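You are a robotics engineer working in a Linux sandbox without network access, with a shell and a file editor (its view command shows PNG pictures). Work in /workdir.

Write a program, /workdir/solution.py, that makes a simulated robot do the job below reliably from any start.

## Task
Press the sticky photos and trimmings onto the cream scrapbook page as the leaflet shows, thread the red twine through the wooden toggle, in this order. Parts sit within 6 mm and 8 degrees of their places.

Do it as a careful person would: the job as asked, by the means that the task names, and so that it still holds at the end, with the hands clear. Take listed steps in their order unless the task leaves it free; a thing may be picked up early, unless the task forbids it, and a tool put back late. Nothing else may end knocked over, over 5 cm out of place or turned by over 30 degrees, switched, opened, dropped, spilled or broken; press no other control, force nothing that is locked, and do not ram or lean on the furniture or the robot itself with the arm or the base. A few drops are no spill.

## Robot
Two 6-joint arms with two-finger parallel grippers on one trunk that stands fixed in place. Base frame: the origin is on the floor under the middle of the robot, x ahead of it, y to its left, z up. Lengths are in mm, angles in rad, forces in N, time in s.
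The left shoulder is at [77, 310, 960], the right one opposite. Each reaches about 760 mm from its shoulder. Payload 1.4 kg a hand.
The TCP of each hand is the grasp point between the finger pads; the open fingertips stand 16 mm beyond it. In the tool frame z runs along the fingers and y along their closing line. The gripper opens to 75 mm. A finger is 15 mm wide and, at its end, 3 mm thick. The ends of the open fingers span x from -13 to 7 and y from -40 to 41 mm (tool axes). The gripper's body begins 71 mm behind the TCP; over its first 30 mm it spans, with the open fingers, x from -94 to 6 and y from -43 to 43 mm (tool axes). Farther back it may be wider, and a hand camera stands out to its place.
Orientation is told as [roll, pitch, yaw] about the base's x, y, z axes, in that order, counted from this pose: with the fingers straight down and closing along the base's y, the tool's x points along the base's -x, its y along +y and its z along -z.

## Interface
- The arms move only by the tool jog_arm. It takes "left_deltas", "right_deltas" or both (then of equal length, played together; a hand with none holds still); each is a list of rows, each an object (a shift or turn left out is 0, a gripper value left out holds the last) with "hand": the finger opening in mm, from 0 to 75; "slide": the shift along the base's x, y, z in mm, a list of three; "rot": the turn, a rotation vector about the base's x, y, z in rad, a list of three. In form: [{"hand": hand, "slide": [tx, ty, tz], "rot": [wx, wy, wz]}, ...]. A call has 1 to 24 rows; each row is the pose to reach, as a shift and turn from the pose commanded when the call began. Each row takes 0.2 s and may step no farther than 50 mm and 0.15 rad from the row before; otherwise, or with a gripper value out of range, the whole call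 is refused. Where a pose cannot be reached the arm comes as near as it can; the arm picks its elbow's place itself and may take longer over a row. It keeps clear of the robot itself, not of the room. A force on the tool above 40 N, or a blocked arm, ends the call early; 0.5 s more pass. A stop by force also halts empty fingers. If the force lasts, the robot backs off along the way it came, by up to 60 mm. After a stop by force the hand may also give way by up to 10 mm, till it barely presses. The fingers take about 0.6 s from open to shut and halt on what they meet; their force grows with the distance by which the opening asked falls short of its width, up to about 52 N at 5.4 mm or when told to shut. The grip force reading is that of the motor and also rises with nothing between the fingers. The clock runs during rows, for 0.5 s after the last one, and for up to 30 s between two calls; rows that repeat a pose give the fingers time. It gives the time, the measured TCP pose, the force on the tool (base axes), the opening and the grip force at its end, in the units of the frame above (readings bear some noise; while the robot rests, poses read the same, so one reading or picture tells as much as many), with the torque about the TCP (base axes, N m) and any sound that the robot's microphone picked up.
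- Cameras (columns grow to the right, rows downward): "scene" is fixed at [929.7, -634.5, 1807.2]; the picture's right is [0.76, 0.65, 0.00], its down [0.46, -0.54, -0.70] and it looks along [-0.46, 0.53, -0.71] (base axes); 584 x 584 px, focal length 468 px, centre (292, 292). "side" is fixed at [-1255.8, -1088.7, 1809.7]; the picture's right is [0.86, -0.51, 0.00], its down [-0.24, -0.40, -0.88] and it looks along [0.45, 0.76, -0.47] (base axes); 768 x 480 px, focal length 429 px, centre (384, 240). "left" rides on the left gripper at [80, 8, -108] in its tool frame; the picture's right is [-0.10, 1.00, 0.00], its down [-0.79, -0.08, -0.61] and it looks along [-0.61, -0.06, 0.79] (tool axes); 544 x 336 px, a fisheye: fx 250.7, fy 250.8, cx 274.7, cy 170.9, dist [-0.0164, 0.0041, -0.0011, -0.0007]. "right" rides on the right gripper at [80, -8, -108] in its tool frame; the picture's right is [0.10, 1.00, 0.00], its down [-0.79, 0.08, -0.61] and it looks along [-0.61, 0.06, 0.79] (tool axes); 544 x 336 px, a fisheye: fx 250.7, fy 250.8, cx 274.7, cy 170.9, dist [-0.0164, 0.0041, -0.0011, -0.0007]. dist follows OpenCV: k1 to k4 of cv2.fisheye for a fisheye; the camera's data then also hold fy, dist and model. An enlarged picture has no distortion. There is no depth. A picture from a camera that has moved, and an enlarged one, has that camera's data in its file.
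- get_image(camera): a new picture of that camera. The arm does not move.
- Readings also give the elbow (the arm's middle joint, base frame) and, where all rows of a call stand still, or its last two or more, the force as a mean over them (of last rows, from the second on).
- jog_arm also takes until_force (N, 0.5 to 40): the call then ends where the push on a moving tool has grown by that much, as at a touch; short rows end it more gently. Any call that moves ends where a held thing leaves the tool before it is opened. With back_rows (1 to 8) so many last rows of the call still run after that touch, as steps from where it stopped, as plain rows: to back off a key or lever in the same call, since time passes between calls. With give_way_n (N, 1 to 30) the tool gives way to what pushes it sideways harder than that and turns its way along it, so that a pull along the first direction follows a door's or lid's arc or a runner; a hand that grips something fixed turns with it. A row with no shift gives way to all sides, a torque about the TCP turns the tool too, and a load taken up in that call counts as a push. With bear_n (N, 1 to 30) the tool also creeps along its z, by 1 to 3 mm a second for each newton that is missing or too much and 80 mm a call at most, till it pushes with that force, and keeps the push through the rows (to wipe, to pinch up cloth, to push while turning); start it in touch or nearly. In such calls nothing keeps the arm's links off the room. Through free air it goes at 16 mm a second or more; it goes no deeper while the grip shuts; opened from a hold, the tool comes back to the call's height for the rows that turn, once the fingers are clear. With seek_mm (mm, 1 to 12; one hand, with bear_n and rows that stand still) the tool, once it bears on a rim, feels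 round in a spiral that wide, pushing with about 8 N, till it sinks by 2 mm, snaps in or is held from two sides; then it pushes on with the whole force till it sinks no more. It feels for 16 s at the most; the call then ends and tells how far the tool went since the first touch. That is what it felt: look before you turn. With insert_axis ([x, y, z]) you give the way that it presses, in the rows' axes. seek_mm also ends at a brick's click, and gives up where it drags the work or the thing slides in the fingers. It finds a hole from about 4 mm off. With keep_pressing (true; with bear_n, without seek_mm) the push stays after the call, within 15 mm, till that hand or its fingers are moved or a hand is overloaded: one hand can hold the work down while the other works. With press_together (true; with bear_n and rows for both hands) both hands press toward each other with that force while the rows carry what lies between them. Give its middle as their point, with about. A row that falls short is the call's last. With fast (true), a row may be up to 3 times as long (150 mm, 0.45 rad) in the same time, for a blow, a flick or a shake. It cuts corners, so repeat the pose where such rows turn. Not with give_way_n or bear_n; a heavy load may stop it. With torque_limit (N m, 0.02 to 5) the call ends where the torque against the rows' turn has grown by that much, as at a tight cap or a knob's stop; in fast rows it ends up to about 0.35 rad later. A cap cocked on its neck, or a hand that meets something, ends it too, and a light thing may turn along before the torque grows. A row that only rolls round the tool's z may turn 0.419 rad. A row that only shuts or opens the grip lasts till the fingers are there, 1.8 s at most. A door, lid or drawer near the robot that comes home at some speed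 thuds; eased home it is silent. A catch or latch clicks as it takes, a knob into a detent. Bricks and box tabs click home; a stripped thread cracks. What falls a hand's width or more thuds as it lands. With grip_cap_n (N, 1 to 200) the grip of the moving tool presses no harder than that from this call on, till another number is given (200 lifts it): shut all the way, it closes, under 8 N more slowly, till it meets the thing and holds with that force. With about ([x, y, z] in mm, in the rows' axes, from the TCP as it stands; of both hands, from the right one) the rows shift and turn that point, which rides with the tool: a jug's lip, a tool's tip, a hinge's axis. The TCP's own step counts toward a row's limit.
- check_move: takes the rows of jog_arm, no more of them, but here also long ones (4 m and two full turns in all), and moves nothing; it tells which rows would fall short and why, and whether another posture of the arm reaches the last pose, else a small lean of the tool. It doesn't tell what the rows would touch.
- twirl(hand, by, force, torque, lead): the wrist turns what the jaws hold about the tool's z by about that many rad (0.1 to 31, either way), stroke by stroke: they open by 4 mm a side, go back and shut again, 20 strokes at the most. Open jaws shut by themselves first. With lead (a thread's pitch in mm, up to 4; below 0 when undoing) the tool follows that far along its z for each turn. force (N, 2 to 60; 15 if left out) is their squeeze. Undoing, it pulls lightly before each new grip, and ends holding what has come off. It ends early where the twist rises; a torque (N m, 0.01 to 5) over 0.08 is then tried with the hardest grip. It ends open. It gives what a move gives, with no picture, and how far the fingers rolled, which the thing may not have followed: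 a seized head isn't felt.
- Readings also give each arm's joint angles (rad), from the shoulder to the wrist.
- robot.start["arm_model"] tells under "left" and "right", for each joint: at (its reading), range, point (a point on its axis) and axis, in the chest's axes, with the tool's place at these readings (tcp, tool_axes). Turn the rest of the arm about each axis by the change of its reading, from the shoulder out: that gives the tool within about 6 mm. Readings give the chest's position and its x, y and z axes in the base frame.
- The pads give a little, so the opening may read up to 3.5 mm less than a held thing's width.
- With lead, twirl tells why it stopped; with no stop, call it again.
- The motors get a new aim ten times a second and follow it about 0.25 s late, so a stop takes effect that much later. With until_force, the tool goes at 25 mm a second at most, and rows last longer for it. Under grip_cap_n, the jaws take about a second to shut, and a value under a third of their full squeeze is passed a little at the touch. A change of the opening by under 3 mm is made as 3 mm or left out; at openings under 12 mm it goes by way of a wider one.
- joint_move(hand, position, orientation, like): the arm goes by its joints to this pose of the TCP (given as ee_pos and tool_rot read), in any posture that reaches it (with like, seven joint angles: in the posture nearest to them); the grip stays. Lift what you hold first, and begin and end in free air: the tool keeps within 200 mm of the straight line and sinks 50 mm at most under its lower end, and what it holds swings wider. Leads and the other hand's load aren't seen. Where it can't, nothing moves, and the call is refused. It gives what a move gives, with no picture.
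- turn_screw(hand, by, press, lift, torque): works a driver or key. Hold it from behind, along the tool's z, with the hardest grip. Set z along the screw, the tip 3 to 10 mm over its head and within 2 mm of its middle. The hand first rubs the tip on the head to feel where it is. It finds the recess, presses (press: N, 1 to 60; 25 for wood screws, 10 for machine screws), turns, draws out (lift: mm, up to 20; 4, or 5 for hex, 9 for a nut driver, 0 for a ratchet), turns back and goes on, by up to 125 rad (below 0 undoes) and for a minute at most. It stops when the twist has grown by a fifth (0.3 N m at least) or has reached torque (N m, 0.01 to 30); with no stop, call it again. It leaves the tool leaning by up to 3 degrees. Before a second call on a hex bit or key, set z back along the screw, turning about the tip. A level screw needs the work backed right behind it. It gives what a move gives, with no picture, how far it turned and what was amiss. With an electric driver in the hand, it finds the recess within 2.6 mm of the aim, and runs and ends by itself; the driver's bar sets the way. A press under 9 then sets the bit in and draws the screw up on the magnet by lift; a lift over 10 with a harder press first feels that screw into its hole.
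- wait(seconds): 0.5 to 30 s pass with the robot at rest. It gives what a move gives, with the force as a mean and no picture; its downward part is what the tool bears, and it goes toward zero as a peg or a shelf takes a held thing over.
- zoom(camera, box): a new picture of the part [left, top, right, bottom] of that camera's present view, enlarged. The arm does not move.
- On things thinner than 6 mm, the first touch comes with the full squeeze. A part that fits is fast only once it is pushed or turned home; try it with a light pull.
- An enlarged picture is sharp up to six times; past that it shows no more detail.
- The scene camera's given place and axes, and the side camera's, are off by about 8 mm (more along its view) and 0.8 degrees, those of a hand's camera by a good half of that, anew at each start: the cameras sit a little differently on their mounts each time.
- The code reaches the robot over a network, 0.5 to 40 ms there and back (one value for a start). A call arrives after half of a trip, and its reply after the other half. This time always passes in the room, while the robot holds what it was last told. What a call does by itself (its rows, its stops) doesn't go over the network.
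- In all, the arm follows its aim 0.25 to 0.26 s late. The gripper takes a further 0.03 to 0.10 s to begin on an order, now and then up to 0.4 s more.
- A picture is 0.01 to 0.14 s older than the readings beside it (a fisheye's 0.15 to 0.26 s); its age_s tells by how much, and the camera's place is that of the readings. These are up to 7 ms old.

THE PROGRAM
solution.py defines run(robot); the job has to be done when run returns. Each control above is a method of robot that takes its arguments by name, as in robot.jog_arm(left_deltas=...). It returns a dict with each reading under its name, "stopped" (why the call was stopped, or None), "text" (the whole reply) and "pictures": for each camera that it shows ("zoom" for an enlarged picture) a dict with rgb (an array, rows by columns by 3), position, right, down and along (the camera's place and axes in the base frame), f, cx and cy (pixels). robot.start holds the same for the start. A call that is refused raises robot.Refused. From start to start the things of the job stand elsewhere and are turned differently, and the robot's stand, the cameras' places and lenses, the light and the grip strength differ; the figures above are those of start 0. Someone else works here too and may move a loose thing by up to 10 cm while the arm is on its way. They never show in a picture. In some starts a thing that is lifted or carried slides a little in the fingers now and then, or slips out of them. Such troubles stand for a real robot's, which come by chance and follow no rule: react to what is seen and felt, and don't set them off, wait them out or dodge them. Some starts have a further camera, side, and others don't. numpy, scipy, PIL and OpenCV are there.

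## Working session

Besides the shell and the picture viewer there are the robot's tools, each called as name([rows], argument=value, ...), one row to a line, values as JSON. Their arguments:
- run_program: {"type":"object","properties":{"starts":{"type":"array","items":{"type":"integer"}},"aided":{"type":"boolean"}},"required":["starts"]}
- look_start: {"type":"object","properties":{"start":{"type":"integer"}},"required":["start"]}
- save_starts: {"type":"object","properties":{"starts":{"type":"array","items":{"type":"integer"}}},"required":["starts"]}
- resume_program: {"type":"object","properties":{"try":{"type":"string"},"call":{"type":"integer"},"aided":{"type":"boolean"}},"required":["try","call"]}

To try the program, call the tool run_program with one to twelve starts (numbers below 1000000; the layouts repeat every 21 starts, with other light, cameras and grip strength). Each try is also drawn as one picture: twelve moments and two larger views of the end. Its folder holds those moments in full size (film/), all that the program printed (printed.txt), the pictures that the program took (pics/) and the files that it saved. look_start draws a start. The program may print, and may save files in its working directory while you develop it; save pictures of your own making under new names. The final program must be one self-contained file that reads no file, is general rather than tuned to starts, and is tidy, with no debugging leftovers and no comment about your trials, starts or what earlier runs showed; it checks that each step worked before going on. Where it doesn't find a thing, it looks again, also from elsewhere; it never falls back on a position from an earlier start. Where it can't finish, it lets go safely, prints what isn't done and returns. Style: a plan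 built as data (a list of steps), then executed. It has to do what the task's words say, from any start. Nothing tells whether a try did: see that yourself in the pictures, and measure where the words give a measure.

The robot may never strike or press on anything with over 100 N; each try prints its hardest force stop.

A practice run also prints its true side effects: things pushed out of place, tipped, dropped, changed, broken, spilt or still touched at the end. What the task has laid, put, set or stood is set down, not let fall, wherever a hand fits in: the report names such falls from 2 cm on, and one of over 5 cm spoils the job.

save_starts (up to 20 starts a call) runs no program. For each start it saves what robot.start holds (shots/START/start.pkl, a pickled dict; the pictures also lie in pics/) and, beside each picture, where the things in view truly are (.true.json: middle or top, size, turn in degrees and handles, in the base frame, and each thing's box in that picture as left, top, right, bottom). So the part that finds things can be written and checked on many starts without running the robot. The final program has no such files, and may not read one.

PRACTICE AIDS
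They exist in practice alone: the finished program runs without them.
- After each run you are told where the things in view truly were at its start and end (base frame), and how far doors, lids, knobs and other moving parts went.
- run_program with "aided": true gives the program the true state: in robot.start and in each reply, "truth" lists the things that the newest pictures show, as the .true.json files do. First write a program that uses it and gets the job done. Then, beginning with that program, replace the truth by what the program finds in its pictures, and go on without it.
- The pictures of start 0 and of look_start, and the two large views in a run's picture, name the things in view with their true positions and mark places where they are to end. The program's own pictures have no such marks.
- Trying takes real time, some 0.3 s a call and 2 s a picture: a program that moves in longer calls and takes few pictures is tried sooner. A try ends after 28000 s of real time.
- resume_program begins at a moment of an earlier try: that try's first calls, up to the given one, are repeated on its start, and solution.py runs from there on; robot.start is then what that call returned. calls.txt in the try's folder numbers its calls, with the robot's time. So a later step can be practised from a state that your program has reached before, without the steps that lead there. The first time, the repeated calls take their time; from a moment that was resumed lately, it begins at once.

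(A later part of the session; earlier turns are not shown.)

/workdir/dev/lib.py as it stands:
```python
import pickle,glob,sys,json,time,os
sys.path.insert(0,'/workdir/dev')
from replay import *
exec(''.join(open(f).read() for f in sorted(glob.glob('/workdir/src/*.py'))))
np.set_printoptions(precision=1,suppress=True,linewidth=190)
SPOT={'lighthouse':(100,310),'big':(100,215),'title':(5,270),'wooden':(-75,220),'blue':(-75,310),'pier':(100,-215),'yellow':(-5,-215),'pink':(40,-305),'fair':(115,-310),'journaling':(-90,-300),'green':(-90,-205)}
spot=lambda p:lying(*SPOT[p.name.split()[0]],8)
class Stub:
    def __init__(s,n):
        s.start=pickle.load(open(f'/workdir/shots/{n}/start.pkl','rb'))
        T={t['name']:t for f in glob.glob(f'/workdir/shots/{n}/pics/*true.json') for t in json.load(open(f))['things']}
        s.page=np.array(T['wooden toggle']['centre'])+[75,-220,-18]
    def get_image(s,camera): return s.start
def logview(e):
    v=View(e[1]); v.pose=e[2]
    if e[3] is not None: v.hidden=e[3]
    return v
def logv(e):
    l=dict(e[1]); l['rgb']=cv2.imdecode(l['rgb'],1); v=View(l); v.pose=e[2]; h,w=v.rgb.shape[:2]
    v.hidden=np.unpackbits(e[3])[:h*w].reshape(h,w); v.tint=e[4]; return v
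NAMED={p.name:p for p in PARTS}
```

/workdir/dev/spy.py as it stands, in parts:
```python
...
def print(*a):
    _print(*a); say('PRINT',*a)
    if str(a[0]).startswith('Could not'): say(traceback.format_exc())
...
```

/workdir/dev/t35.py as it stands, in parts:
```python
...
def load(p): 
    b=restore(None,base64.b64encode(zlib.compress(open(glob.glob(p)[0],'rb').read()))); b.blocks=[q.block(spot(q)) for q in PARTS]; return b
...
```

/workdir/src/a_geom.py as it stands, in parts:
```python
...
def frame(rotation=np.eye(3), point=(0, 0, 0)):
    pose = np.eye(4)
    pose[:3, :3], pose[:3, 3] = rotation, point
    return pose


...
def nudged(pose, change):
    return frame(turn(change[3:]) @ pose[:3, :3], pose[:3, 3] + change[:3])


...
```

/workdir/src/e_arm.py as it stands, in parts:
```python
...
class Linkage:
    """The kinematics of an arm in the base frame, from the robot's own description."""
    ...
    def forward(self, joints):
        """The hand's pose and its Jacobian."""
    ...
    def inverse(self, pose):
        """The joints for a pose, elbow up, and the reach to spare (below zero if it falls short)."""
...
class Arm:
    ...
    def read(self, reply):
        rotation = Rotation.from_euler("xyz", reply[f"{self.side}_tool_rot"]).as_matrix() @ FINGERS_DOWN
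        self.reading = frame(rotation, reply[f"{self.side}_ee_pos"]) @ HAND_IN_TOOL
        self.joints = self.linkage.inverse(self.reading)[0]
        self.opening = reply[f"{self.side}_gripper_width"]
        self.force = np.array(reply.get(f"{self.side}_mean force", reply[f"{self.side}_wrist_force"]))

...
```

```bash
cd /workdir && cat > dev/t41.py <<'E'
import pickle,sys,numpy as np,glob,os
from scipy.spatial.transform import Rotation as R
np.set_printoptions(precision=0,suppress=True,linewidth=200)
tot=0;bad=0
for d in sorted(glob.glob('runs/%s_start*'%sys.argv[1])):
    if not os.path.exists(d+'/calls.pkl'): continue
    calls=[c for c in pickle.load(open(d+'/calls.pkl','rb')) if c[1] in('jog_arm','wait')]
    held=None
    for n,k,kw,r in calls:
        T={t['name']:np.array(t['centre'],float) for t in r.get('truth',[]) if 'centre' in t}
        if 'grip_cap_n' in kw:
            side='left' if 'left_deltas' in kw else 'right'
            if r[side+'_gripper_width']>10 and T:
                p=np.array(r[side+'_ee_pos']); held=min(T,key=lambda k:np.linalg.norm(T[k]-p)); w=r[side+'_gripper_width']; seq=[]
        if held:
            if abs(r[side+'_gripper_width']-w)>3:
                if len(seq)>3:
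                    o=np.array([s[2] for s in seq]); m=np.median(o,0); tot+=len(seq)
                    for s in seq:
                        if np.linalg.norm(s[2]-m)>6: bad+=1; print(d[5:],s[0],s[1],side,held[:12],s[2]-m,s[3],s[4])
                held=None
            elif held in T:
                p=np.array(r[side+'_ee_pos']); rot=R.from_euler('xyz',r[side+'_tool_rot']).as_matrix()
                seq.append((n,k,(T[held]-p)@rot,p,np.degrees(r[side+'_joint angles'])))
print(tot,bad)
E
python dev/t41.py '03[0-7]'
```

```text
032_start1 55 jog_arm left lighthouse p [-4. -7.  3.] [597. 134. 788.] [18. 65.  0. 49. 43. 96. 17.]
032_start1 56 jog_arm left lighthouse p [-5. -7.  2.] [594. 135. 814.] [18. 64.  0. 45. 50. 96. 17.]
032_start1 402 jog_arm right pink heart [ 1. -6.  0.] [ 539. -473.  771.] [-22.  47.   0.  90.  12.  78. -22.]
032_start1 403 jog_arm right pink heart [ 2. -7.  0.] [ 540. -473.  783.] [-22.  46.   0.  89.  14.  78. -22.]
032_start1 493 jog_arm left title banner [ 6. -4.  3.] [499.  90. 781.] [ 27.  56.   0.  67.  50.  81. -63.]
032_start1 494 jog_arm left title banner [ 7. -5.  1.] [496.  93. 810.] [ 27.  53.   0.  65.  55.  81. -63.]
032_start1 543 jog_arm right title banner [ 3. -5.  3.] [ 605. -171.  796.] [ 12.  69.   0.  39.  61.  72. -81.]
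032_start1 675 jog_arm right stitched blu [ 1.  9. -3.] [426. 130. 779.] [50. 64.  0. 54. 37. 90. -5.]
032_start1 676 jog_arm right stitched blu [ 1. 10. -4.] [426. 129. 803.] [50. 62.  0. 51. 41. 90. -5.]
032_start15 39 jog_arm left lighthouse p [6. 8. 1.] [541. 289. 770.] [ 1. 45.  0. 93. 17. 90.  4.]
032_start15 40 jog_arm left lighthouse p [5. 8. 1.] [540. 289. 788.] [ 1. 43.  0. 91. 20. 90.  4.]
032_start15 97 jog_arm right pier photo [-3.  6.  2.] [ 546. -235.  776.] [ 7. 65.  0. 50. 59. 90.  6.]
032_start15 98 jog_arm right pier photo [-3.  5.  2.] [ 547. -235.  788.] [ 7. 65.  0. 47. 61. 90.  6.]
032_start15 201 jog_arm right fair ticket [5. 6. 3.] [ 560. -326.  777.] [  2.  61.   0.  58.  59.  89. -90.]
032_start15 202 jog_arm right fair ticket [5. 6. 2.] [ 559. -326.  786.] [  2.  61.   0.  58.  61.  89. -90.]
032_start15 238 jog_arm right journaling t [5. 4. 0.] [ 356. -316.  775.] [  5.  23.   0. 129.  27.  90. -86.]
032_start15 239 jog_arm right journaling t [ 5.  4. -0.] [ 355. -316.  795.] [  5.  19.   0. 128.  31.  90. -86.]
032_start15 374 jog_arm right pink heart [-3.  7.  4.] [ 493. -326.  776.] [-3. 56.  0. 68. 55. 90. -4.]
032_start15 375 jog_arm right pink heart [-3.  7.  3.] [ 493. -327.  788.] [-3. 56.  0. 67. 58. 90. -4.]
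032_start15 556 jog_arm left stitched blu [ 8. 10.  2.] [366. 290. 773.] [  1.  25.   0. 125.  20.  90.   5.]
032_start15 557 jog_arm left stitched blu [ 8. 10.  1.] [366. 289. 800.] [  1.  21.   0. 123.  25.  90.   5.]
032_start17 369 jog_arm right pink heart [ 4. -6.  2.] [ 438. -422.  774.] [-18.  35.   0. 107.  21.  86. -17.]
032_start17 543 jog_arm right stitched blu [-5.  3. -5.] [321. 185. 785.] [63. 58.  0. 64. 31. 98. 12.]
032_start17 544 jog_arm right stitched blu [-5.  4. -5.] [322. 185. 806.] [63. 56.  0. 63. 35. 98. 12.]
032_start7 39 jog_arm right lighthouse p [  2. -12.  -4.] [487. 100. 785.] [ 47.  70.   0.  42.  45. 112.  43.]
032_start7 40 jog_arm right lighthouse p [  1. -11.  -5.] [485.  96. 794.] [ 47.  69.   0.  41.  47. 112.  43.]
032_start7 81 jog_arm right pier photo [ 0.  6. -1.] [ 494. -438.  776.] [-16.  61.   0.  59.  59.  91. -15.]
032_start7 82 jog_arm right pier photo [ 1.  6. -2.] [ 494. -438.  789.] [-16.  59.   0.  59.  60.  91. -15.]
032_start7 177 jog_arm right fair ticket [-0.  7. -2.] [ 509. -534.  775.] [-26.  71.   0.  39.  64.  89. -25.]
032_start7 178 jog_arm right fair ticket [-0.  7. -3.] [ 510. -535.  788.] [-26.  71.   0.  37.  67.  89. -25.]
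032_start7 271 jog_arm right yellow star [4. 5. 1.] [ 390. -441.  778.] [-18.  39.   0. 101.  39.  92. -35.]
032_start7 320 jog_arm right pink heart [ 2. 11. -0.] [ 440. -530.  779.] [-29.  51.   0.  76.  46.  89. -28.]
032_start7 321 jog_arm right pink heart [ 1. 11. -1.] [ 441. -530.  792.] [-29.  50.   0.  75.  48.  89. -28.]
032_start7 427 jog_arm right title banner [-5. -3. -1.] [400.  61. 792.] [ 50.  70.   0.  38.  70.  91. -39.]
032_start7 508 jog_arm right stitched blu [  5. -12.  -2.] [316. 100. 778.] [53. 61.  0. 59. 59. 91. 53.]
032_start7 509 jog_arm right stitched blu [  4. -12.  -3.] [316. 100. 803.] [53. 59.  0. 56. 63. 91. 53.]
034_start15 38 jog_arm left lighthouse p [5. 9. 1.] [543. 289. 772.] [ 1. 45.  0. 93. 16. 91.  4.]
034_start15 39 jog_arm left lighthouse p [3. 9. 0.] [543. 289. 789.] [ 1. 43.  0. 92. 19. 90.  4.]
034_start15 81 jog_arm right pier photo [-3.  7.  2.] [ 545. -236.  776.] [ 7. 66.  0. 49. 59. 90.  6.]
034_start15 82 jog_arm right pier photo [-3.  7.  0.] [ 541. -236.  783.] [ 7. 65.  0. 48. 61. 90.  6.]
034_start15 171 jog_arm right fair ticket [4. 6. 5.] [ 562. -328.  776.] [  2.  62.   0.  58.  59.  90. -90.]
034_start15 172 jog_arm right fair ticket [4. 6. 3.] [ 560. -328.  783.] [  2.  61.   0.  57.  61.  90. -90.]
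034_start15 209 jog_arm right journaling t [5. 3. 1.] [ 356. -314.  776.] [  5.  23.   0. 129.  28.  89. -86.]
034_start15 298 jog_arm right pink heart [-4.  8.  5.] [ 493. -327.  776.] [-3. 56.  0. 69. 55. 90. -4.]
034_start15 299 jog_arm right pink heart [-4.  8.  3.] [ 493. -327.  787.] [-3. 56.  0. 66. 58. 90. -4.]
034_start15 327 jog_arm left pink heart [12. -7.  9.] [558.  98. 790.] [ 23.  70.   0.  37.  60. 101.  36.]
034_start15 376 jog_arm left title banner [-6.  3. -2.] [448. 256. 776.] [ -0.  42.   0.  96.  46.  60. -87.]
034_start15 377 jog_arm left title banner [-6.  3. -3.] [448. 257. 790.] [ -0.  41.   0.  95.  49.  60. -87.]
034_start15 378 jog_arm left title banner [5. 5. 4.] [555.  -8. 792.] [ 29.  71.   0.  37.  52.  68. -56.]
034_start15 490 jog_arm left stitched blu [6. 9. 1.] [367. 290. 774.] [  2.  25.   0. 125.  20.  91.   4.]
034_start15 491 jog_arm left stitched blu [ 6. 10.  1.] [368. 289. 800.] [  2.  21.   0. 123.  25.  91.   4.]
034_start15 545 jog_arm right stitched gre [-3.  5.  3.] [ 355. -224.  776.] [ 13.  31.   0. 114.  34.  90.  12.]
034_start15 546 jog_arm right stitched gre [-3.  5.  3.] [ 354. -224.  797.] [ 12.  28.   0. 114.  38.  90.  12.]
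034_start17 315 jog_arm right pink heart [ 3. -5.  2.] [ 438. -422.  775.] [-18.  35.   0. 108.  20.  86. -17.]
034_start17 521 jog_arm right stitched blu [-5.  3. -5.] [321. 184. 779.] [62. 69.  0. 42. 51. 96. 12.]
034_start17 522 jog_arm right stitched blu [-5.  4. -7.] [321. 183. 803.] [62. 68.  0. 38. 56. 96. 12.]
034_start2 376 jog_arm right pink heart [2. 5. 2.] [ 488. -428.  777.] [-17.  39.   0. 102.  16.  83. -17.]
034_start2 535 jog_arm right stitched blu [-4. -5. -5.] [365. 191. 782.] [58. 69.  0. 43. 43. 93.  6.]
034_start2 536 jog_arm right stitched blu [-5. -3. -6.] [367. 190. 806.] [58. 68.  0. 39. 48. 93.  6.]
034_start3 237 jog_arm right fair ticket [-4.  8. -4.] [ 607. -487.  781.] [-21.  68.   0.  45.  41.  79. -19.]
034_start3 238 jog_arm right fair ticket [-4.  8. -4.] [ 607. -487.  791.] [-21.  68.   0.  44.  44.  79. -19.]
034_start3 450 jog_arm right title banner [-5. -3.  1.] [499.  95. 790.] [ 36.  71.   0.  40.  45.  59. -48.]
034_start6 56 jog_arm left lighthouse p [-6. -6.  5.] [544.  85. 781.] [24. 62.  0. 55. 46. 96. 25.]
034_start6 57 jog_arm left lighthouse p [-6. -6.  3.] [541.  86. 808.] [24. 60.  0. 53. 51. 96. 24.]
034_start6 85 jog_arm right lighthouse p [  3. -10.   0.] [ 362. -106.  772.] [ 29.  38.   0. 103.  36.  91.  31.]
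034_start6 86 jog_arm right lighthouse p [  3. -10.  -2.] [ 362. -107.  788.] [ 29.  36.   0. 102.  39.  91.  31.]
034_start6 137 jog_arm right pier photo [-1.  7. -2.] [ 547. -438.  784.] [-15.  68.   0.  43.  61.  89. -13.]
034_start6 138 jog_arm right pier photo [-2.  7. -3.] [ 547. -438.  798.] [-15.  67.   0.  42.  63.  89. -13.]
034_start6 226 jog_arm right fair ticket [-0. 10. -2.] [ 558. -535.  786.] [-26.  63.   0.  54.  42.  83. -22.]
034_start6 227 jog_arm right fair ticket [-1. 10. -3.] [ 557. -534.  793.] [-26.  63.   0.  53.  44.  82. -22.]
034_start6 268 jog_arm right journaling t [-8.  4. -1.] [ 354. -532.  779.] [-43.  38.   0. 101.  38.  91.  50.]
034_start6 269 jog_arm right journaling t [-7.  4. -1.] [ 354. -532.  800.] [-43.  35.   0. 100.  41.  91.  50.]
034_start6 313 jog_arm right yellow star [ 4.  5. -1.] [ 441. -442.  778.] [-18.  43.   0.  93.  37.  88. -33.]
034_start6 367 jog_arm right pink heart [ 3. 16. -0.] [ 489. -532.  782.] [-28.  51.   0.  76.  37.  84. -25.]
034_start6 368 jog_arm right pink heart [ 2. 16. -2.] [ 488. -531.  790.] [-28.  51.   0.  74.  39.  84. -25.]
034_start6 434 jog_arm right title banner [-12.  -5.  -0.] [444.  60. 780.] [ 44.  68.   0.  43.  59.  83. -43.]
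034_start6 435 jog_arm right title banner [-12.  -4.  -1.] [443.  59. 790.] [ 44.  68.   0.  42.  61.  83. -43.]
034_start6 475 jog_arm right wooden toggl [ 4. -5. -2.] [367.  12. 785.] [41. 51.  0. 76. 50. 90. 44.]
034_start6 476 jog_arm right wooden toggl [ 3. -6. -4.] [365.  11. 796.] [41. 49.  0. 76. 51. 90. 44.]
034_start6 517 jog_arm right stitched blu [  6. -17.  -3.] [366. 105. 779.] [49. 71.  0. 38. 68. 90. 51.]
034_start6 518 jog_arm right stitched blu [  5. -16.  -4.] [369. 108. 815.] [49. 70.  0. 32. 74. 90. 51.]
034_start6 558 jog_arm right stitched gre [ 1. 12. -1.] [ 353. -431.  775.] [-21.  32.   0. 112.  33.  91. -18.]
034_start6 559 jog_arm right stitched gre [ 1. 12. -1.] [ 354. -433.  796.] [-21.  29.   0. 112.  36.  91. -18.]
035_start10 35 jog_arm left lighthouse p [ 4. -5.  8.] [511. 240. 776.] [  9.  36.   0. 112.  -3.  96.   7.]
035_start10 36 jog_arm left lighthouse p [ 3. -4.  8.] [511. 239. 793.] [  9.  33.   0. 111.   1.  96.   8.]
035_start10 436 jog_arm left title banner [7. 0. 1.] [450. 205. 775.] [  6.  39.   0. 102.  36.  56. -83.]
035_start10 437 jog_arm left title banner [ 7. -0.  0.] [448. 205. 786.] [  6.  38.   0. 101.  37.  56. -83.]
035_start10 533 jog_arm left stitched blu [ 6. -2.  7.] [365. 241. 775.] [ 10.  17.   0. 138.   1.  85. -14.]
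035_start10 534 jog_arm left stitched blu [ 5. -3.  7.] [365. 242. 802.] [ 10.  12.   0. 137.   7.  85. -14.]
035_start11 44 jog_arm left lighthouse p [ 1. 11.  6.] [593. 193. 772.] [11. 66.  0. 49. 46. 92. 10.]
035_start11 45 jog_arm left lighthouse p [-1. 11.  5.] [595. 193. 802.] [11. 65.  0. 45. 51. 92. 10.]
035_start11 91 jog_arm right lighthouse p [ 3. -9. -2.] [414.  -3. 776.] [37. 59.  0. 63. 55. 90. 37.]
035_start11 92 jog_arm right lighthouse p [ 2. -9. -3.] [414.  -3. 793.] [37. 57.  0. 62. 58. 90. 36.]
035_start11 149 jog_arm right pier photo [-2.  7.  1.] [ 597. -335.  783.] [-3. 64.  0. 51. 47. 89. -4.]
035_start11 150 jog_arm right pier photo [-2.  7.  0.] [ 594. -334.  790.] [-3. 64.  0. 50. 49. 89. -4.]
035_start11 214 jog_arm left big wheel ph [0. 6. 3.] [596.  99. 771.] [22. 71.  0. 41. 46. 99. 19.]
035_start11 215 jog_arm left big wheel ph [-1.  7.  3.] [595.  99. 785.] [22. 70.  0. 40. 48. 99. 19.]
035_start11 257 jog_arm right fair ticket [-2. 10.  2.] [ 610. -432.  784.] [-14.  69.   0.  43.  47.  86. -14.]
035_start11 258 jog_arm right fair ticket [-3.  9.  2.] [ 616. -433.  809.] [-14.  68.   0.  38.  51.  86. -14.]
035_start11 310 jog_arm right journaling t [11.  2.  2.] [ 405. -420.  779.] [ -12.   31.    0.  114.   33.   91. -103.]
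035_start11 311 jog_arm right journaling t [11.  1.  0.] [ 405. -420.  797.] [ -12.   29.    0.  113.   37.   91. -103.]
035_start11 413 jog_arm right pink heart [ 3. 16.  3.] [ 535. -429.  784.] [-17.  40.   0. 103.   1.  81. -15.]
035_start11 414 jog_arm right pink heart [ 2. 16.  2.] [ 533. -428.  795.] [-17.  38.   0. 103.   3.  81. -15.]
035_start11 498 jog_arm left title banner [-8.  3.  4.] [502. 154. 778.] [ 21.  63.   0.  55.  67.  83. -69.]
035_start11 499 jog_arm left title banner [-8.  2.  4.] [502. 154. 808.] [ 21.  61.   0.  51.  73.  84. -70.]
035_start11 534 jog_arm right title banner [-4. -6.  7.] [376. -49. 776.] [ 40.  39.   0.  99.  33.  82. -50.]
035_start11 535 jog_arm right title banner [-5. -5.  5.] [376. -51. 792.] [ 40.  37.   0.  98.  36.  83. -50.]
035_start11 592 jog_arm left wooden toggl [6. 3. 3.] [419. 108. 782.] [26. 47.  0. 85. 46. 92. 26.]
035_start11 593 jog_arm left wooden toggl [6. 4. 4.] [418. 109. 792.] [27. 45.  0. 84. 48. 92. 26.]
035_start11 675 jog_arm right stitched blu [-10. -12.  -5.] [409. 199. 790.] [56. 69.  0. 43. 35. 93.  4.]
035_start11 676 jog_arm right stitched blu [-10. -10.  -6.] [412. 199. 815.] [55. 68.  0. 39. 39. 93.  4.]
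035_start11 716 jog_arm right stitched gre [-2. 10.  1.] [ 405. -326.  776.] [ -4.  37.   0. 103.  37.  90.  -4.]
035_start11 717 jog_arm right stitched gre [-1.  9.  1.] [ 402. -326.  795.] [ -3.  35.   0. 103.  41.  90.  -4.]
035_start12 505 jog_arm right title banner [-6. -2.  1.] [531.   4. 785.] [ 27.  67.   0.  47.  49.  58. -61.]
035_start13 36 jog_arm left lighthouse p [  2. -10.   9.] [511. 238. 783.] [ 10.  34.   0. 114.  -4.  98.   7.]
035_start13 37 jog_arm left lighthouse p [  0. -10.   9.] [509. 239. 800.] [ 10.  31.   0. 113.  -0.  98.   7.]
035_start13 97 jog_arm right pier photo [-8. 14.  1.] [ 551. -284.  778.] [ 2. 68.  0. 43. 63. 90.  0.]
035_start13 98 jog_arm right pier photo [-7. 14.  0.] [ 553. -285.  792.] [ 2. 68.  0. 42. 65. 90.  0.]
035_start13 195 jog_arm right fair ticket [-11.  17.   2.] [ 569. -382.  784.] [ -8.  68.   0.  43.  59.  90. -10.]
035_start13 196 jog_arm right fair ticket [-12.  18.   0.] [ 570. -382.  798.] [ -8.  67.   0.  42.  60.  90. -10.]
035_start13 240 jog_arm right journaling t [16.  5. -2.] [ 356. -367.  782.] [ -5.  19.   0. 132.  23.  90. -96.]
035_start13 241 jog_arm right journaling t [16.  6. -3.] [ 358. -367.  803.] [ -5.  16.   0. 131.  28.  90. -96.]
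035_start13 277 jog_arm right yellow star [5. 6. 2.] [ 442. -286.  778.] [  3.  37.   0. 102.  31.  89. -16.]
035_start13 278 jog_arm right yellow star [5. 7. 0.] [ 440. -287.  790.] [  3.  36.   0. 102.  33.  89. -16.]
035_start13 322 jog_arm right pink heart [ 6. 23.  3.] [ 488. -380.  790.] [-11.  30.   0. 118.  -2.  85. -11.]
035_start13 323 jog_arm right pink heart [ 5. 24.  3.] [ 488. -380.  804.] [-11.  28.   0. 117.   0.  85. -11.]
035_start13 382 jog_arm left title banner [12. -1.  1.] [450. 203. 777.] [  7.  37.   0. 104.  32.  58. -83.]
035_start13 383 jog_arm left title banner [12. -1.  1.] [450. 203. 791.] [  7.  35.   0. 104.  34.  58. -83.]
035_start13 488 jog_arm left stitched blu [  8. -11.   4.] [369. 241. 780.] [ 10.  20.   0. 132.  12.  80. -39.]
035_start13 489 jog_arm left stitched blu [  8. -11.   5.] [370. 242. 807.] [ 10.  15.   0. 130.  18.  80. -39.]
035_start13 537 jog_arm right stitched gre [-4. 15.  3.] [ 356. -274.  776.] [  5.  27.   0. 121.  28.  90.   5.]
035_start13 538 jog_arm right stitched gre [-4. 14.  2.] [ 357. -273.  796.] [  5.  24.   0. 119.  32.  91.   5.]
035_start14 626 jog_arm right stitched blu [-4.  0. -5.] [416. 139. 779.] [ 53.  68.   0.  46.  45. 103.  26.]
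035_start14 627 jog_arm right stitched blu [-4.  1. -6.] [415. 138. 799.] [ 53.  67.   0.  43.  49. 103.  26.]
035_start17 318 jog_arm right pink heart [ 3. -5.  2.] [ 440. -422.  778.] [-18.  35.   0. 107.  21.  85. -17.]
035_start17 520 jog_arm right stitched blu [-5.  4. -5.] [320. 183. 782.] [63. 61.  0. 58. 38. 97. 12.]
035_start17 521 jog_arm right stitched blu [-5.  5. -5.] [321. 184. 806.] [63. 60.  0. 55. 43. 97. 12.]
035_start18 340 jog_arm right journaling t [ 6.  1. -0.] [ 408. -416.  780.] [ -11.   32.    0.  112.   35.   91. -104.]
035_start18 341 jog_arm right journaling t [ 6. -0. -1.] [ 411. -417.  801.] [ -11.   29.    0.  111.   39.   91. -104.]
035_start18 433 jog_arm right pink heart [1. 9. 2.] [ 539. -428.  781.] [-16.  41.   0. 101.   3.  82. -16.]
035_start18 434 jog_arm right pink heart [0. 9. 2.] [ 540. -428.  794.] [-16.  40.   0. 100.   5.  82. -17.]
035_start18 635 jog_arm right stitched blu [-3. -6. -6.] [411. 194. 783.] [ 58.  70.   0.  44.  35. 110.  27.]
035_start18 636 jog_arm right stitched blu [-4. -5. -7.] [411. 193. 804.] [ 58.  69.   0.  42.  39. 110.  27.]
035_start19 525 jog_arm right stitched blu [-1.  2. -7.] [367. 136. 778.] [55. 64.  0. 53. 47. 99. 30.]
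035_start19 526 jog_arm right stitched blu [-1.  3. -8.] [366. 134. 803.] [55. 62.  0. 51. 51. 99. 30.]
035_start28 37 jog_arm right lighthouse p [  2. -11.  -4.] [485.  99. 785.] [ 48.  65.   0.  53.  35. 116.  42.]
035_start28 38 jog_arm right lighthouse p [  0. -11.  -6.] [484.  98. 799.] [ 48.  64.   0.  52.  38. 116.  42.]
035_start28 186 jog_arm right fair ticket [ 1.  8. -1.] [ 508. -534.  777.] [-26.  63.   0.  54.  52.  87. -26.]
035_start28 187 jog_arm right fair ticket [-0.  8. -2.] [ 506. -534.  786.] [-26.  63.   0.  53.  55.  87. -26.]
035_start28 321 jog_arm right pink heart [ 2. 10.  1.] [ 441. -529.  777.] [-28.  52.   0.  76.  46.  90. -28.]
035_start28 322 jog_arm right pink heart [ 1. 10. -1.] [ 441. -529.  788.] [-28.  51.   0.  75.  48.  90. -28.]
035_start28 377 jog_arm right title banner [-8. -5.  0.] [396.  59. 778.] [ 50.  63.   0.  53.  58.  88. -41.]
035_start28 378 jog_arm right title banner [-8. -4. -2.] [394.  56. 784.] [ 50.  63.   0.  52.  60.  89. -41.]
035_start28 461 jog_arm right stitched blu [  5. -12.  -2.] [316.  99. 778.] [53. 61.  0. 59. 59. 91. 54.]
035_start28 462 jog_arm right stitched blu [  5. -11.  -3.] [316.  98. 801.] [53. 59.  0. 57. 63. 91. 54.]
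035_start28 506 jog_arm right stitched gre [ 2.  8. -0.] [ 304. -430.  777.] [-23.  26.   0. 124.  29.  92. -23.]
035_start28 507 jog_arm right stitched gre [ 2.  7. -2.] [ 304. -431.  800.] [-23.  22.   0. 122.  34.  92. -23.]
035_start8 41 jog_arm left lighthouse p [ -2. -10.   4.] [525. 242. 781.] [  7.  36.   0. 111.  -4.  91.   7.]
035_start8 42 jog_arm left lighthouse p [-4. -9.  3.] [524. 242. 796.] [  7.  34.   0. 110.  -1.  92.   7.]
035_start8 202 jog_arm right fair ticket [-6. -2.  3.] [ 559. -377.  775.] [ -4.  68.   0.  46.  69.  91. -91.]
035_start8 382 jog_arm left title banner [ 6. -1.  2.] [450. 205. 782.] [  6.  37.   0. 103.  34.  57. -82.]
035_start8 473 jog_arm left stitched blu [ 0. -5.  6.] [366. 239. 780.] [  8.  18.   0. 135.   6.  81. -15.]
035_start8 474 jog_arm left stitched blu [-0. -5.  5.] [367. 239. 807.] [  8.  13.   0. 133.  12.  81. -15.]
035_start9 37 jog_arm left lighthouse p [ 3. -6.  8.] [511. 240. 777.] [  9.  35.   0. 113.  -3.  96.  11.]
035_start9 38 jog_arm left lighthouse p [ 2. -6.  8.] [512. 240. 797.] [  8.  32.   0. 112.   1.  96.  11.]
035_start9 477 jog_arm left stitched blu [ 5. -5.  6.] [368. 242. 780.] [  8.  21.   0. 130.  14.  77. -36.]
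035_start9 478 jog_arm left stitched blu [ 4. -4.  6.] [370. 241. 807.] [  8.  16.   0. 128.  20.  77. -36.]
037_start10 40 jog_arm left lighthouse p [ 4. -4.  7.] [511. 238. 776.] [  9.  36.   0. 112.  -2.  96.   8.]
037_start10 41 jog_arm left lighthouse p [ 3. -4.  7.] [510. 238. 794.] [  9.  33.   0. 112.   1.  96.   8.]
037_start10 365 jog_arm left title banner [ 7. -0.  1.] [449. 206. 776.] [  6.  39.   0. 102.  36.  56. -83.]
037_start10 366 jog_arm left title banner [ 7. -0.  0.] [448. 206. 790.] [  6.  37.   0. 102.  38.  56. -83.]
037_start10 477 jog_arm left stitched blu [ 5. -2.  6.] [367. 241. 777.] [ 10.  17.   0. 138.   2.  84. -14.]
037_start10 478 jog_arm left stitched blu [ 5. -2.  6.] [367. 241. 804.] [ 10.  12.   0. 136.   8.  84. -14.]
037_start16 445 jog_arm right pink heart [ 3. -5.  1.] [ 534. -421.  774.] [-17.  41.   0. 103.   1.  81. -10.]
037_start16 446 jog_arm right pink heart [ 3. -5.  2.] [ 533. -421.  787.] [-17.  39.   0. 102.   3.  81. -10.]
037_start16 606 jog_arm left title banner [ 0. -0.  8.] [502. 147. 778.] [ 23.  57.   0.  66.  56.  86. -70.]
037_start16 607 jog_arm left title banner [ 1. -0.  7.] [499. 149. 809.] [ 23.  54.   0.  64.  62.  86. -70.]
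037_start16 778 jog_arm right stitched blu [-4.  4. -3.] [418. 184. 780.] [54. 65.  0. 55. 25. 92.  7.]
037_start16 779 jog_arm right stitched blu [-5.  6. -3.] [418. 182. 798.] [54. 63.  0. 54. 29. 92.  7.]
037_start22 45 jog_arm left lighthouse p [ -6. -10.   4.] [596. 136. 786.] [18. 67.  0. 46. 46. 96. 16.]
037_start22 46 jog_arm left lighthouse p [ -6. -10.   3.] [594. 137. 814.] [18. 65.  0. 43. 51. 96. 16.]
037_start22 267 jog_arm right journaling t [ 6. -2. -2.] [ 404. -462.  778.] [-30.  44.   0.  92.  48.  90.  55.]
037_start22 268 jog_arm right journaling t [ 6. -2. -3.] [ 403. -462.  798.] [-30.  42.   0.  91.  51.  91.  55.]
037_start22 357 jog_arm right pink heart [ 2. -7.  0.] [ 541. -472.  773.] [-22.  47.   0.  90.  13.  78. -23.]
037_start22 358 jog_arm right pink heart [ 1. -7. -0.] [ 539. -472.  783.] [-22.  46.   0.  89.  15.  78. -23.]
037_start22 416 jog_arm left title banner [ 6. -3.  3.] [500.  92. 782.] [ 27.  55.   0.  67.  50.  82. -63.]
037_start22 417 jog_arm left title banner [ 6. -3.  2.] [500.  92. 814.] [ 27.  53.   0.  64.  55.  82. -63.]
037_start23 522 jog_arm right stitched blu [-4. -1. -6.] [366. 193. 786.] [58. 69.  0. 43. 43. 93.  7.]
037_start23 523 jog_arm right stitched blu [-4. -1. -6.] [364. 189. 805.] [58. 68.  0. 39. 48. 93.  7.]
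037_start24 233 jog_arm right fair ticket [-4.  5. -2.] [ 607. -484.  781.] [-20.  70.   0.  42.  45.  80. -20.]
037_start24 234 jog_arm right fair ticket [-5.  5. -3.] [ 605. -483.  790.] [-20.  69.   0.  40.  47.  80. -20.]
037_start27 48 jog_arm right lighthouse p [  3. -16.  -5.] [504. 104. 788.] [ 47.  68.   0.  46.  37. 115.  43.]
037_start27 49 jog_arm right lighthouse p [  3. -15.  -6.] [503. 103. 801.] [ 46.  67.   0.  45.  39. 115.  43.]
037_start27 91 jog_arm right pier photo [-0. 10. -1.] [ 547. -440.  783.] [-15.  68.   0.  43.  61.  90. -12.]
037_start27 92 jog_arm right pier photo [-1. 10. -1.] [ 548. -440.  797.] [-15.  68.   0.  41.  64.  90. -12.]
037_start27 188 jog_arm right fair ticket [-1. 12. -3.] [ 558. -536.  788.] [-26.  63.   0.  54.  42.  83. -22.]
037_start27 189 jog_arm right fair ticket [-1. 12. -4.] [ 557. -535.  796.] [-26.  62.   0.  53.  44.  82. -22.]
037_start27 233 jog_arm right journaling t [-9.  5. -0.] [ 353. -532.  780.] [-43.  38.   0. 101.  38.  91.  50.]
037_start27 234 jog_arm right journaling t [-10.   5.  -2.] [ 353. -533.  799.] [-43.  36.   0. 100.  41.  91.  50.]
037_start27 274 jog_arm right yellow star [ 4.  6. -0.] [ 442. -442.  781.] [-18.  42.   0.  93.  38.  88. -33.]
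037_start27 275 jog_arm right yellow star [ 4.  6. -1.] [ 441. -441.  792.] [-18.  41.   0.  92.  40.  88. -33.]
037_start27 325 jog_arm right pink heart [ 2. 16. -1.] [ 490. -531.  784.] [-28.  51.   0.  76.  36.  84. -25.]
037_start27 326 jog_arm right pink heart [ 1. 14. -2.] [ 490. -530.  796.] [-28.  50.   0.  75.  39.  84. -25.]
037_start27 374 jog_arm right title banner [-11.  -4.  -0.] [445.  62. 782.] [ 44.  69.   0.  42.  59.  83. -43.]
037_start27 375 jog_arm right title banner [-10.  -4.  -1.] [447.  64. 798.] [ 44.  68.   0.  40.  61.  83. -43.]
037_start27 433 jog_arm right wooden toggl [ 2. -5. -3.] [369.  13. 785.] [42. 51.  0. 75. 50. 91. 44.]
037_start27 434 jog_arm right wooden toggl [ 3. -4. -4.] [368.  12. 794.] [42. 51.  0. 74. 53. 91. 44.]
037_start27 488 jog_arm right stitched blu [ 12. -12.  -5.] [367. 104. 780.] [48. 65.  0. 51. 61. 90. 75.]
037_start27 489 jog_arm right stitched blu [ 12. -11.  -5.] [367. 103. 802.] [48. 63.  0. 49. 65. 90. 75.]
037_start27 529 jog_arm right stitched gre [-1. 11. -1.] [ 355. -430.  777.] [-21.  32.   0. 112.  33.  91. -18.]
037_start27 530 jog_arm right stitched gre [ 0. 10. -1.] [ 357. -430.  800.] [-21.  29.   0. 111.  37.  92. -18.]
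037_start30 36 jog_arm left lighthouse p [ 2. -6.  8.] [513. 240. 778.] [  9.  36.   0. 112.  -2.  96.  10.]
037_start30 37 jog_arm left lighthouse p [ 2. -6.  8.] [512. 240. 796.] [  9.  33.   0. 111.   1.  96.  10.]
037_start30 397 jog_arm left title banner [ 7. -0.  1.] [447. 208. 776.] [  5.  39.   0. 101.  36.  56. -80.]
037_start30 398 jog_arm left title banner [ 6. -1. -0.] [447. 208. 789.] [  5.  37.   0. 101.  38.  56. -80.]
037_start30 495 jog_arm left stitched blu [ 4. -3.  7.] [366. 242. 776.] [  9.  21.   0. 130.  14.  78. -36.]
037_start30 496 jog_arm left stitched blu [ 4. -5.  7.] [368. 243. 803.] [  9.  17.   0. 129.  20.  78. -36.]
037_start33 40 jog_arm left lighthouse p [12. -2. 11.] [591. 143. 799.] [16. 78.  0. 19. 67. 94. 19.]
037_start33 230 jog_arm right fair ticket [-4.  5. -2.] [ 607. -484.  779.] [-20.  68.   0.  45.  41.  81. -18.]
037_start33 231 jog_arm right fair ticket [-4.  5. -1.] [ 608. -484.  791.] [-20.  68.   0.  44.  43.  80. -18.]
037_start36 36 jog_arm left lighthouse p [4. 6. 1.] [543. 291. 770.] [ 1. 45.  0. 93. 16. 90.  3.]
037_start36 37 jog_arm left lighthouse p [4. 6. 1.] [541. 291. 788.] [ 1. 43.  0. 92. 19. 90.  3.]
037_start36 92 jog_arm right pier photo [-3.  6.  2.] [ 544. -235.  778.] [ 7. 65.  0. 50. 59. 90.  6.]
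037_start36 93 jog_arm right pier photo [-3.  6.  2.] [ 540. -236.  784.] [ 7. 64.  0. 50. 60. 90.  6.]
037_start36 196 jog_arm right fair ticket [-5.  4.  2.] [ 562. -329.  777.] [-3. 70.  0. 40. 63. 89. -5.]
037_start36 197 jog_arm right fair ticket [-4.  5.  1.] [ 565. -330.  793.] [-3. 70.  0. 38. 65. 89. -5.]
037_start36 248 jog_arm right journaling t [6. 4. 1.] [ 356. -316.  777.] [  5.  23.   0. 128.  28.  89. -86.]
037_start36 249 jog_arm right journaling t [ 6.  4. -0.] [ 357. -317.  798.] [  5.  19.   0. 127.  33.  89. -86.]
037_start36 338 jog_arm right pink heart [-3.  8.  3.] [ 493. -327.  779.] [-3. 55.  0. 69. 54. 89. -4.]
037_start36 339 jog_arm right pink heart [-3.  7.  2.] [ 492. -327.  788.] [-3. 55.  0. 68. 56. 89. -4.]
037_start36 378 jog_arm left pink heart [10. -5.  6.] [560.  97. 787.] [ 23.  71.   0.  36.  60. 100.  36.]
037_start36 440 jog_arm left title banner [-6.  3. -2.] [447. 257. 778.] [ -0.  43.   0.  94.  48.  60. -87.]
037_start36 441 jog_arm left title banner [-6.  3. -3.] [448. 257. 790.] [ -0.  41.   0.  93.  51.  60. -87.]
037_start36 442 jog_arm left title banner [4. 4. 3.] [554.  -8. 793.] [ 29.  71.   0.  36.  53.  68. -57.]
037_start36 534 jog_arm left stitched blu [6. 9. 1.] [368. 290. 774.] [  1.  25.   0. 124.  21.  90.   4.]
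037_start36 535 jog_arm left stitched blu [6. 9. 1.] [368. 290. 800.] [  1.  21.   0. 123.  26.  90.   4.]
037_start36 579 jog_arm right stitched gre [-4.  5.  3.] [ 357. -224.  778.] [ 13.  31.   0. 114.  33.  89.  11.]
037_start36 580 jog_arm right stitched gre [-3.  5.  3.] [ 357. -224.  798.] [ 12.  28.   0. 113.  37.  89.  11.]
5517 238
```

```bash
cd /workdir && cat > dev/t42.py <<'E'
exec(open('dev/lib.py').read())
import os
np.set_printoptions(precision=1,suppress=True,linewidth=200)
for d in sorted(glob.glob('runs/%s'%sys.argv[1])):
    if not os.path.exists(d+'/calls.pkl'): continue
    st=pickle.load(open(d+'/start.pkl','rb')); L={s:Linkage(st,s) for s in('left','right')}; k=0; worst=0
    for n,name,kw,r in pickle.load(open(d+'/calls.pkl','rb')):
        if name in('jog_arm','wait'):
            for s in L:
                rot=Rotation.from_euler("xyz", r[f"{s}_tool_rot"]).as_matrix() @ FINGERS_DOWN
                q=L[s].inverse(frame(rot, r[f"{s}_ee_pos"]) @ HAND_IN_TOOL)[0]; j=np.array(r[s+'_joint angles'])[[0,1,3,4,5,6]]
                e=np.degrees(np.abs(q-j).max())
                if e>float(sys.argv[2]) and k<6 or len(sys.argv)>3 and int(sys.argv[3])<=n<=int(sys.argv[4]) and s==sys.argv[5]: k+=1; print(d[5:],n,name,s,np.degrees(q),np.degrees(j),r[s+'_ee_pos'],r[s+'_elbow'])
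                worst=max(worst,e)
    print(d,'worst %.1f'%worst) if worst>4 else None
E
python dev/t42.py 037_start33 90 28 44 left; python dev/t42.py '03[2-7]_*' 6 | cut -c1-190 | head -50
```

```text
037_start33 28 wait left [15.9 69.3 34.3 59.1 93.6 18.6] [15.9 69.3 34.2 59.1 93.6 18.6] [589.1, 145.4, 812.0] [317.2, 226.8, 1053.1]
037_start33 31 jog_arm left [16.2 73.3 31.8 58.  94.2 18.6] [16.2 73.4 31.7 58.1 94.2 18.6] [592.5, 143.5, 787.2] [321.9, 223.9, 1036.2]
037_start33 32 wait left [16.2 73.3 31.9 57.9 94.2 18.7] [16.2 73.4 31.7 58.1 94.2 18.6] [592.4, 143.4, 787.1] [321.9, 223.9, 1036.2]
037_start33 33 jog_arm left [16.4 73.7 34.3 55.5 94.4 18.5] [16.4 73.7 34.3 55.5 94.5 18.6] [590.5, 142.9, 772.3] [322.0, 223.0, 1034.2]
037_start33 34 wait left [16.4 73.8 34.2 55.6 94.4 18.5] [16.4 73.7 34.3 55.5 94.5 18.6] [590.6, 142.9, 772.4] [322.0, 223.0, 1034.2]
037_start33 35 jog_arm left [16.3 73.7 33.2 55.5 94.4 18.6] [16.4 73.8 33.2 55.5 94.4 18.6] [595.1, 141.8, 777.6] [322.0, 223.0, 1034.2]
037_start33 36 wait left [16.3 73.8 33.1 55.6 94.4 18.6] [16.4 73.7 33.2 55.5 94.5 18.6] [595.2, 141.8, 777.6] [322.0, 223.0, 1034.2]
037_start33 37 jog_arm left [16.3 73.5 33.8 55.6 94.4 18.6] [16.3 73.5 33.9 55.6 94.4 18.6] [592.8, 142.6, 776.5] [322.0, 223.1, 1034.8]
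037_start33 38 wait left [16.3 73.6 33.7 55.7 94.4 18.6] [16.3 73.4 33.9 55.6 94.4 18.6] [592.9, 142.6, 776.6] [322.0, 223.1, 1034.8]
037_start33 39 jog_arm left [16.3 73.5 33.2 56.1 94.  18.6] [16.3 73.5 33.3 56.  94.1 18.6] [593.6, 142.0, 779.6] [322.0, 223.1, 1034.8]
037_start33 40 jog_arm left [16.3 78.4 18.8 67.2 94.1 18.6] [16.3 78.4 18.8 67.2 94.1 18.6] [591.0, 142.6, 799.0] [326.9, 221.9, 1013.1]
037_start33 41 jog_arm left [ 46.6  53.5  63.7  50.2 102.9  47.7] [ 46.6  53.5  63.6  50.3 103.   47.8] [409.0, -60.7, 814.9] [219.9, 130.9, 1117.2]
037_start33 42 wait left [ 46.6  53.7  63.3  50.5 103.   47.7] [ 46.6  53.6  63.5  50.4 103.   47.7] [409.0, -60.3, 814.2] [220.1, 131.0, 1116.1]
037_start33 43 wait left [ 46.5  53.6  63.5  50.4 102.9  47.7] [ 46.6  53.6  63.5  50.4 103.   47.8] [409.0, -60.3, 814.3] [220.1, 131.1, 1116.9]
```

```bash
cd /workdir && cat > dev/t43.py <<'E'
exec(open('dev/lib.py').read())
np.set_printoptions(precision=1,suppress=True,linewidth=200)
st=pickle.load(open('runs/037_start33/start.pkl','rb')); L=Linkage(st,'left')
print(np.degrees(L.limits)); print(L.points)
for e in(0,5,10,15,19,25,30,33,40,50): 
    q=np.radians([16,73,e,56,94,18]); print(e,L.inverse(L.forward(q)[0])[1].round(1),np.degrees(L.inverse(L.forward(q)[0])[0]))
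# commands
calls=pickle.load(open('runs/037_start33/calls.pkl','rb'))
rot=Rotation.from_euler("xyz", st["left_tool_rot"]).as_matrix() @ FINGERS_DOWN; C=frame(rot,st['left_ee_pos'])
for n,k,kw,r in calls[:42]:
    if 'left_deltas' in kw:
        for row in kw['left_deltas']:
            P=nudged(C,np.r_[row['slide'],row['rot']]); q,s=L.inverse(P@HAND_IN_TOOL)
            if n>=27: print(n,np.degrees(q),round(s,1),P[:3,3])
        C=P
        if n>=27: print('   read',np.degrees(r['left_joint angles']),r['left_ee_pos'],r['t'],r['text'].split('\n')[0][:150])
E
python dev/t43.py
```

```text
[[-148.  173.]
 [ -88.  118.]
 [   2.  175.]
 [ -88.   88.]
 [   2.  178.]
 [-118.  118.]]
[[  60.   300.   919.1]
 [  77.9  308.8  960. ]
 [ 101.1  320.3 1222.7]
 [ 326.6  431.5 1202.6]
 [ 362.3  449.1 1128.7]
 [ 326.7  432.2 1093.3]]
0 3.7 [16.  59.5 27.6 41.9 94.  18. ]
5 1.5 [16.  64.4 22.6 47.  94.  18. ]
10 0.3 [16.  69.3 17.6 52.1 94.  18. ]
15 0.0 [16. 73. 15. 56. 94. 18.]
19 0.5 [16. 73. 19. 56. 94. 18.]
25 2.5 [16. 73. 25. 56. 94. 18.]
30 5.2 [16. 73. 30. 56. 94. 18.]
33 7.2 [16. 73. 33. 56. 94. 18.]
40 13.4 [16. 73. 40. 56. 94. 18.]
50 25.6 [16. 73. 50. 56. 94. 18.]
27 [43.7 52.6 58.8 48.2 90.4  1.5] 39.3 [437.6 -61.2 846.3]
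27 [40.6 52.1 60.3 47.3 90.9  3.4] 42.0 [454.4 -38.2 843.2]
27 [37.4 53.  61.  46.9 91.3  5.2] 43.2 [469.9 -14.2 832.7]
27 [34.2 54.3 60.1 47.1 91.6  7. ] 41.6 [486.9   8.6 825.2]
27 [31.1 55.3 59.1 47.6 92.   8.9] 39.8 [503.2  31.9 821.8]
27 [27.9 56.7 57.1 48.4 92.4 10.7] 36.4 [520.1  54.8 818.6]
27 [24.8 58.7 54.1 49.7 92.7 12.6] 31.6 [537.   77.8 815.3]
27 [21.8 61.3 49.8 51.6 93.1 14.6] 25.2 [553.9 100.7 811.9]
27 [18.8 64.9 43.7 54.4 93.5 16.7] 17.5 [570.8 123.7 808.5]
27 [15.9 69.9 34.5 58.8 93.9 18.8] 8.4 [587.8 146.7 805. ]
27 [15.9 69.9 34.5 58.8 93.9 18.8] 8.4 [587.8 146.7 805. ]
   read [15.9 69.3  0.  34.2 59.1 93.6 18.6] [589.0, 145.3, 811.8] 39.1 t: 39.1
31 [16.5 74.5 31.1 57.7 94.8 18.5] 5.9 [593.  141.9 780.1]
31 [16.5 74.5 31.1 57.7 94.8 18.5] 5.9 [593.  141.9 780.1]
   read [16.2 73.4  0.  31.7 58.1 94.2 18.6] [592.5, 143.5, 787.2] 41.6 t: 41.6
33 [16.5 74.4 33.  56.5 94.3 18.6] 7.3 [589.5 141.7 771.9]
33 [16.6 74.6 33.9 55.4 94.9 18.6] 7.9 [589.9 142.4 766.5]
33 [16.6 74.6 33.9 55.4 94.9 18.6] 7.9 [589.9 142.4 766.5]
   read [16.4 73.7  0.  34.3 55.5 94.5 18.6] [590.5, 142.9, 772.3] 43.8 t: 43.8
35 [16.5 72.7 33.1 55.5 94.6 18.4] 7.3 [598.3 139.9 787.5]
35 [16.5 72.7 33.1 55.5 94.6 18.4] 7.3 [598.3 139.9 787.5]
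   read [16.4 73.8  0.  33.2 55.5 94.4 18.6] [595.1, 141.8, 777.6] 45.7 t: 45.7
37 [16.5 72.6 34.1 55.5 94.5 18.5] 8.1 [594.3 141.3 783.5]
37 [16.5 72.6 34.1 55.5 94.5 18.5] 8.1 [594.3 141.3 783.5]
   read [16.3 73.5  0.  33.9 55.6 94.4 18.6] [592.8, 142.6, 776.5] 47.7 t: 47.7
39 [16.5 73.5 33.7 55.6 94.5 18.5] 7.8 [593.1 141.8 777.3]
39 [16.5 73.5 33.7 55.6 94.5 18.5] 7.8 [593.1 141.8 777.3]
39 [16.5 73.5 33.7 55.6 94.5 18.5] 7.8 [593.1 141.8 777.3]
39 [16.5 73.5 33.7 55.6 94.5 18.5] 7.8 [593.1 141.8 777.3]
   read [16.3 73.5  0.  33.3 56.  94.1 18.6] [593.6, 142.0, 779.6] 50.2 t: 50.2
40 [16.4 74.4 30.3 58.7 94.2 18.5] 5.3 [592.2 141.7 784.3]
40 [16.4 74.8 27.  61.6 94.2 18.5] 3.4 [592.5 141.6 794.8]
40 [16.4 76.1 22.1 65.3 94.2 18.5] 1.4 [592.8 141.5 805.2]
40 [16.4 76.1 22.1 65.3 94.2 18.5] 1.4 [592.8 141.5 805.2]
   read [16.3 78.4  0.  18.8 67.2 94.1 18.6] [591.0, 142.6, 799.0] 51.5 t: 51.5
41 [18.4 69.4 34.8 59.2 95.1 20.6] 8.7 [580.3 126.5 807.8]
41 [20.3 65.4 42.5 55.6 95.7 22.4] 16.1 [567.3 111.9 809.1]
41 [22.3 62.4 48.  53.2 96.3 24.3] 22.8 [554.3  97.4 810.4]
41 [24.4 60.  52.3 51.4 96.9 26.3] 28.8 [541.2  82.8 811.7]
41 [26.5 58.1 55.7 50.1 97.6 28.3] 34.1 [528.2  68.3 812.8]
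41 [28.6 56.5 58.5 49.1 98.2 30.3] 38.7 [515.2  53.7 814. ]
41 [30.8 55.2 60.6 48.4 98.9 32.4] 42.5 [502.1  39.2 815.1]
41 [33.  54.2 62.3 48.  99.6 34.6] 45.6 [489.1  24.7 816.1]
41 [ 35.3  53.4  63.5  47.9 100.2  36.8] 47.8 [476.   10.2 817.1]
41 [ 37.6  52.8  64.3  48.1 100.9  39. ] 49.2 [462.6  -4.1 818.1]
41 [ 39.8  52.5  64.6  48.8 101.6  41.2] 49.9 [448.4 -17.6 818.9]
41 [ 42.1  52.4  63.8  49.4 102.2  43.4] 48.4 [438.1 -34.4 823.1]
41 [ 44.4  54.3  63.3  50.2 102.9  45.7] 47.4 [421.9 -46.  809.5]
41 [ 46.7  54.7  62.4  51.2 103.5  48. ] 45.7 [408.9 -60.4 810.3]
41 [ 46.7  54.7  62.4  51.2 103.5  48. ] 45.7 [408.9 -60.4 810.3]
   read [ 46.6  53.5   0.   63.6  50.3 103.   47.8] [409.0, -60.7, 814.9] 55.1 t: 55.1
```

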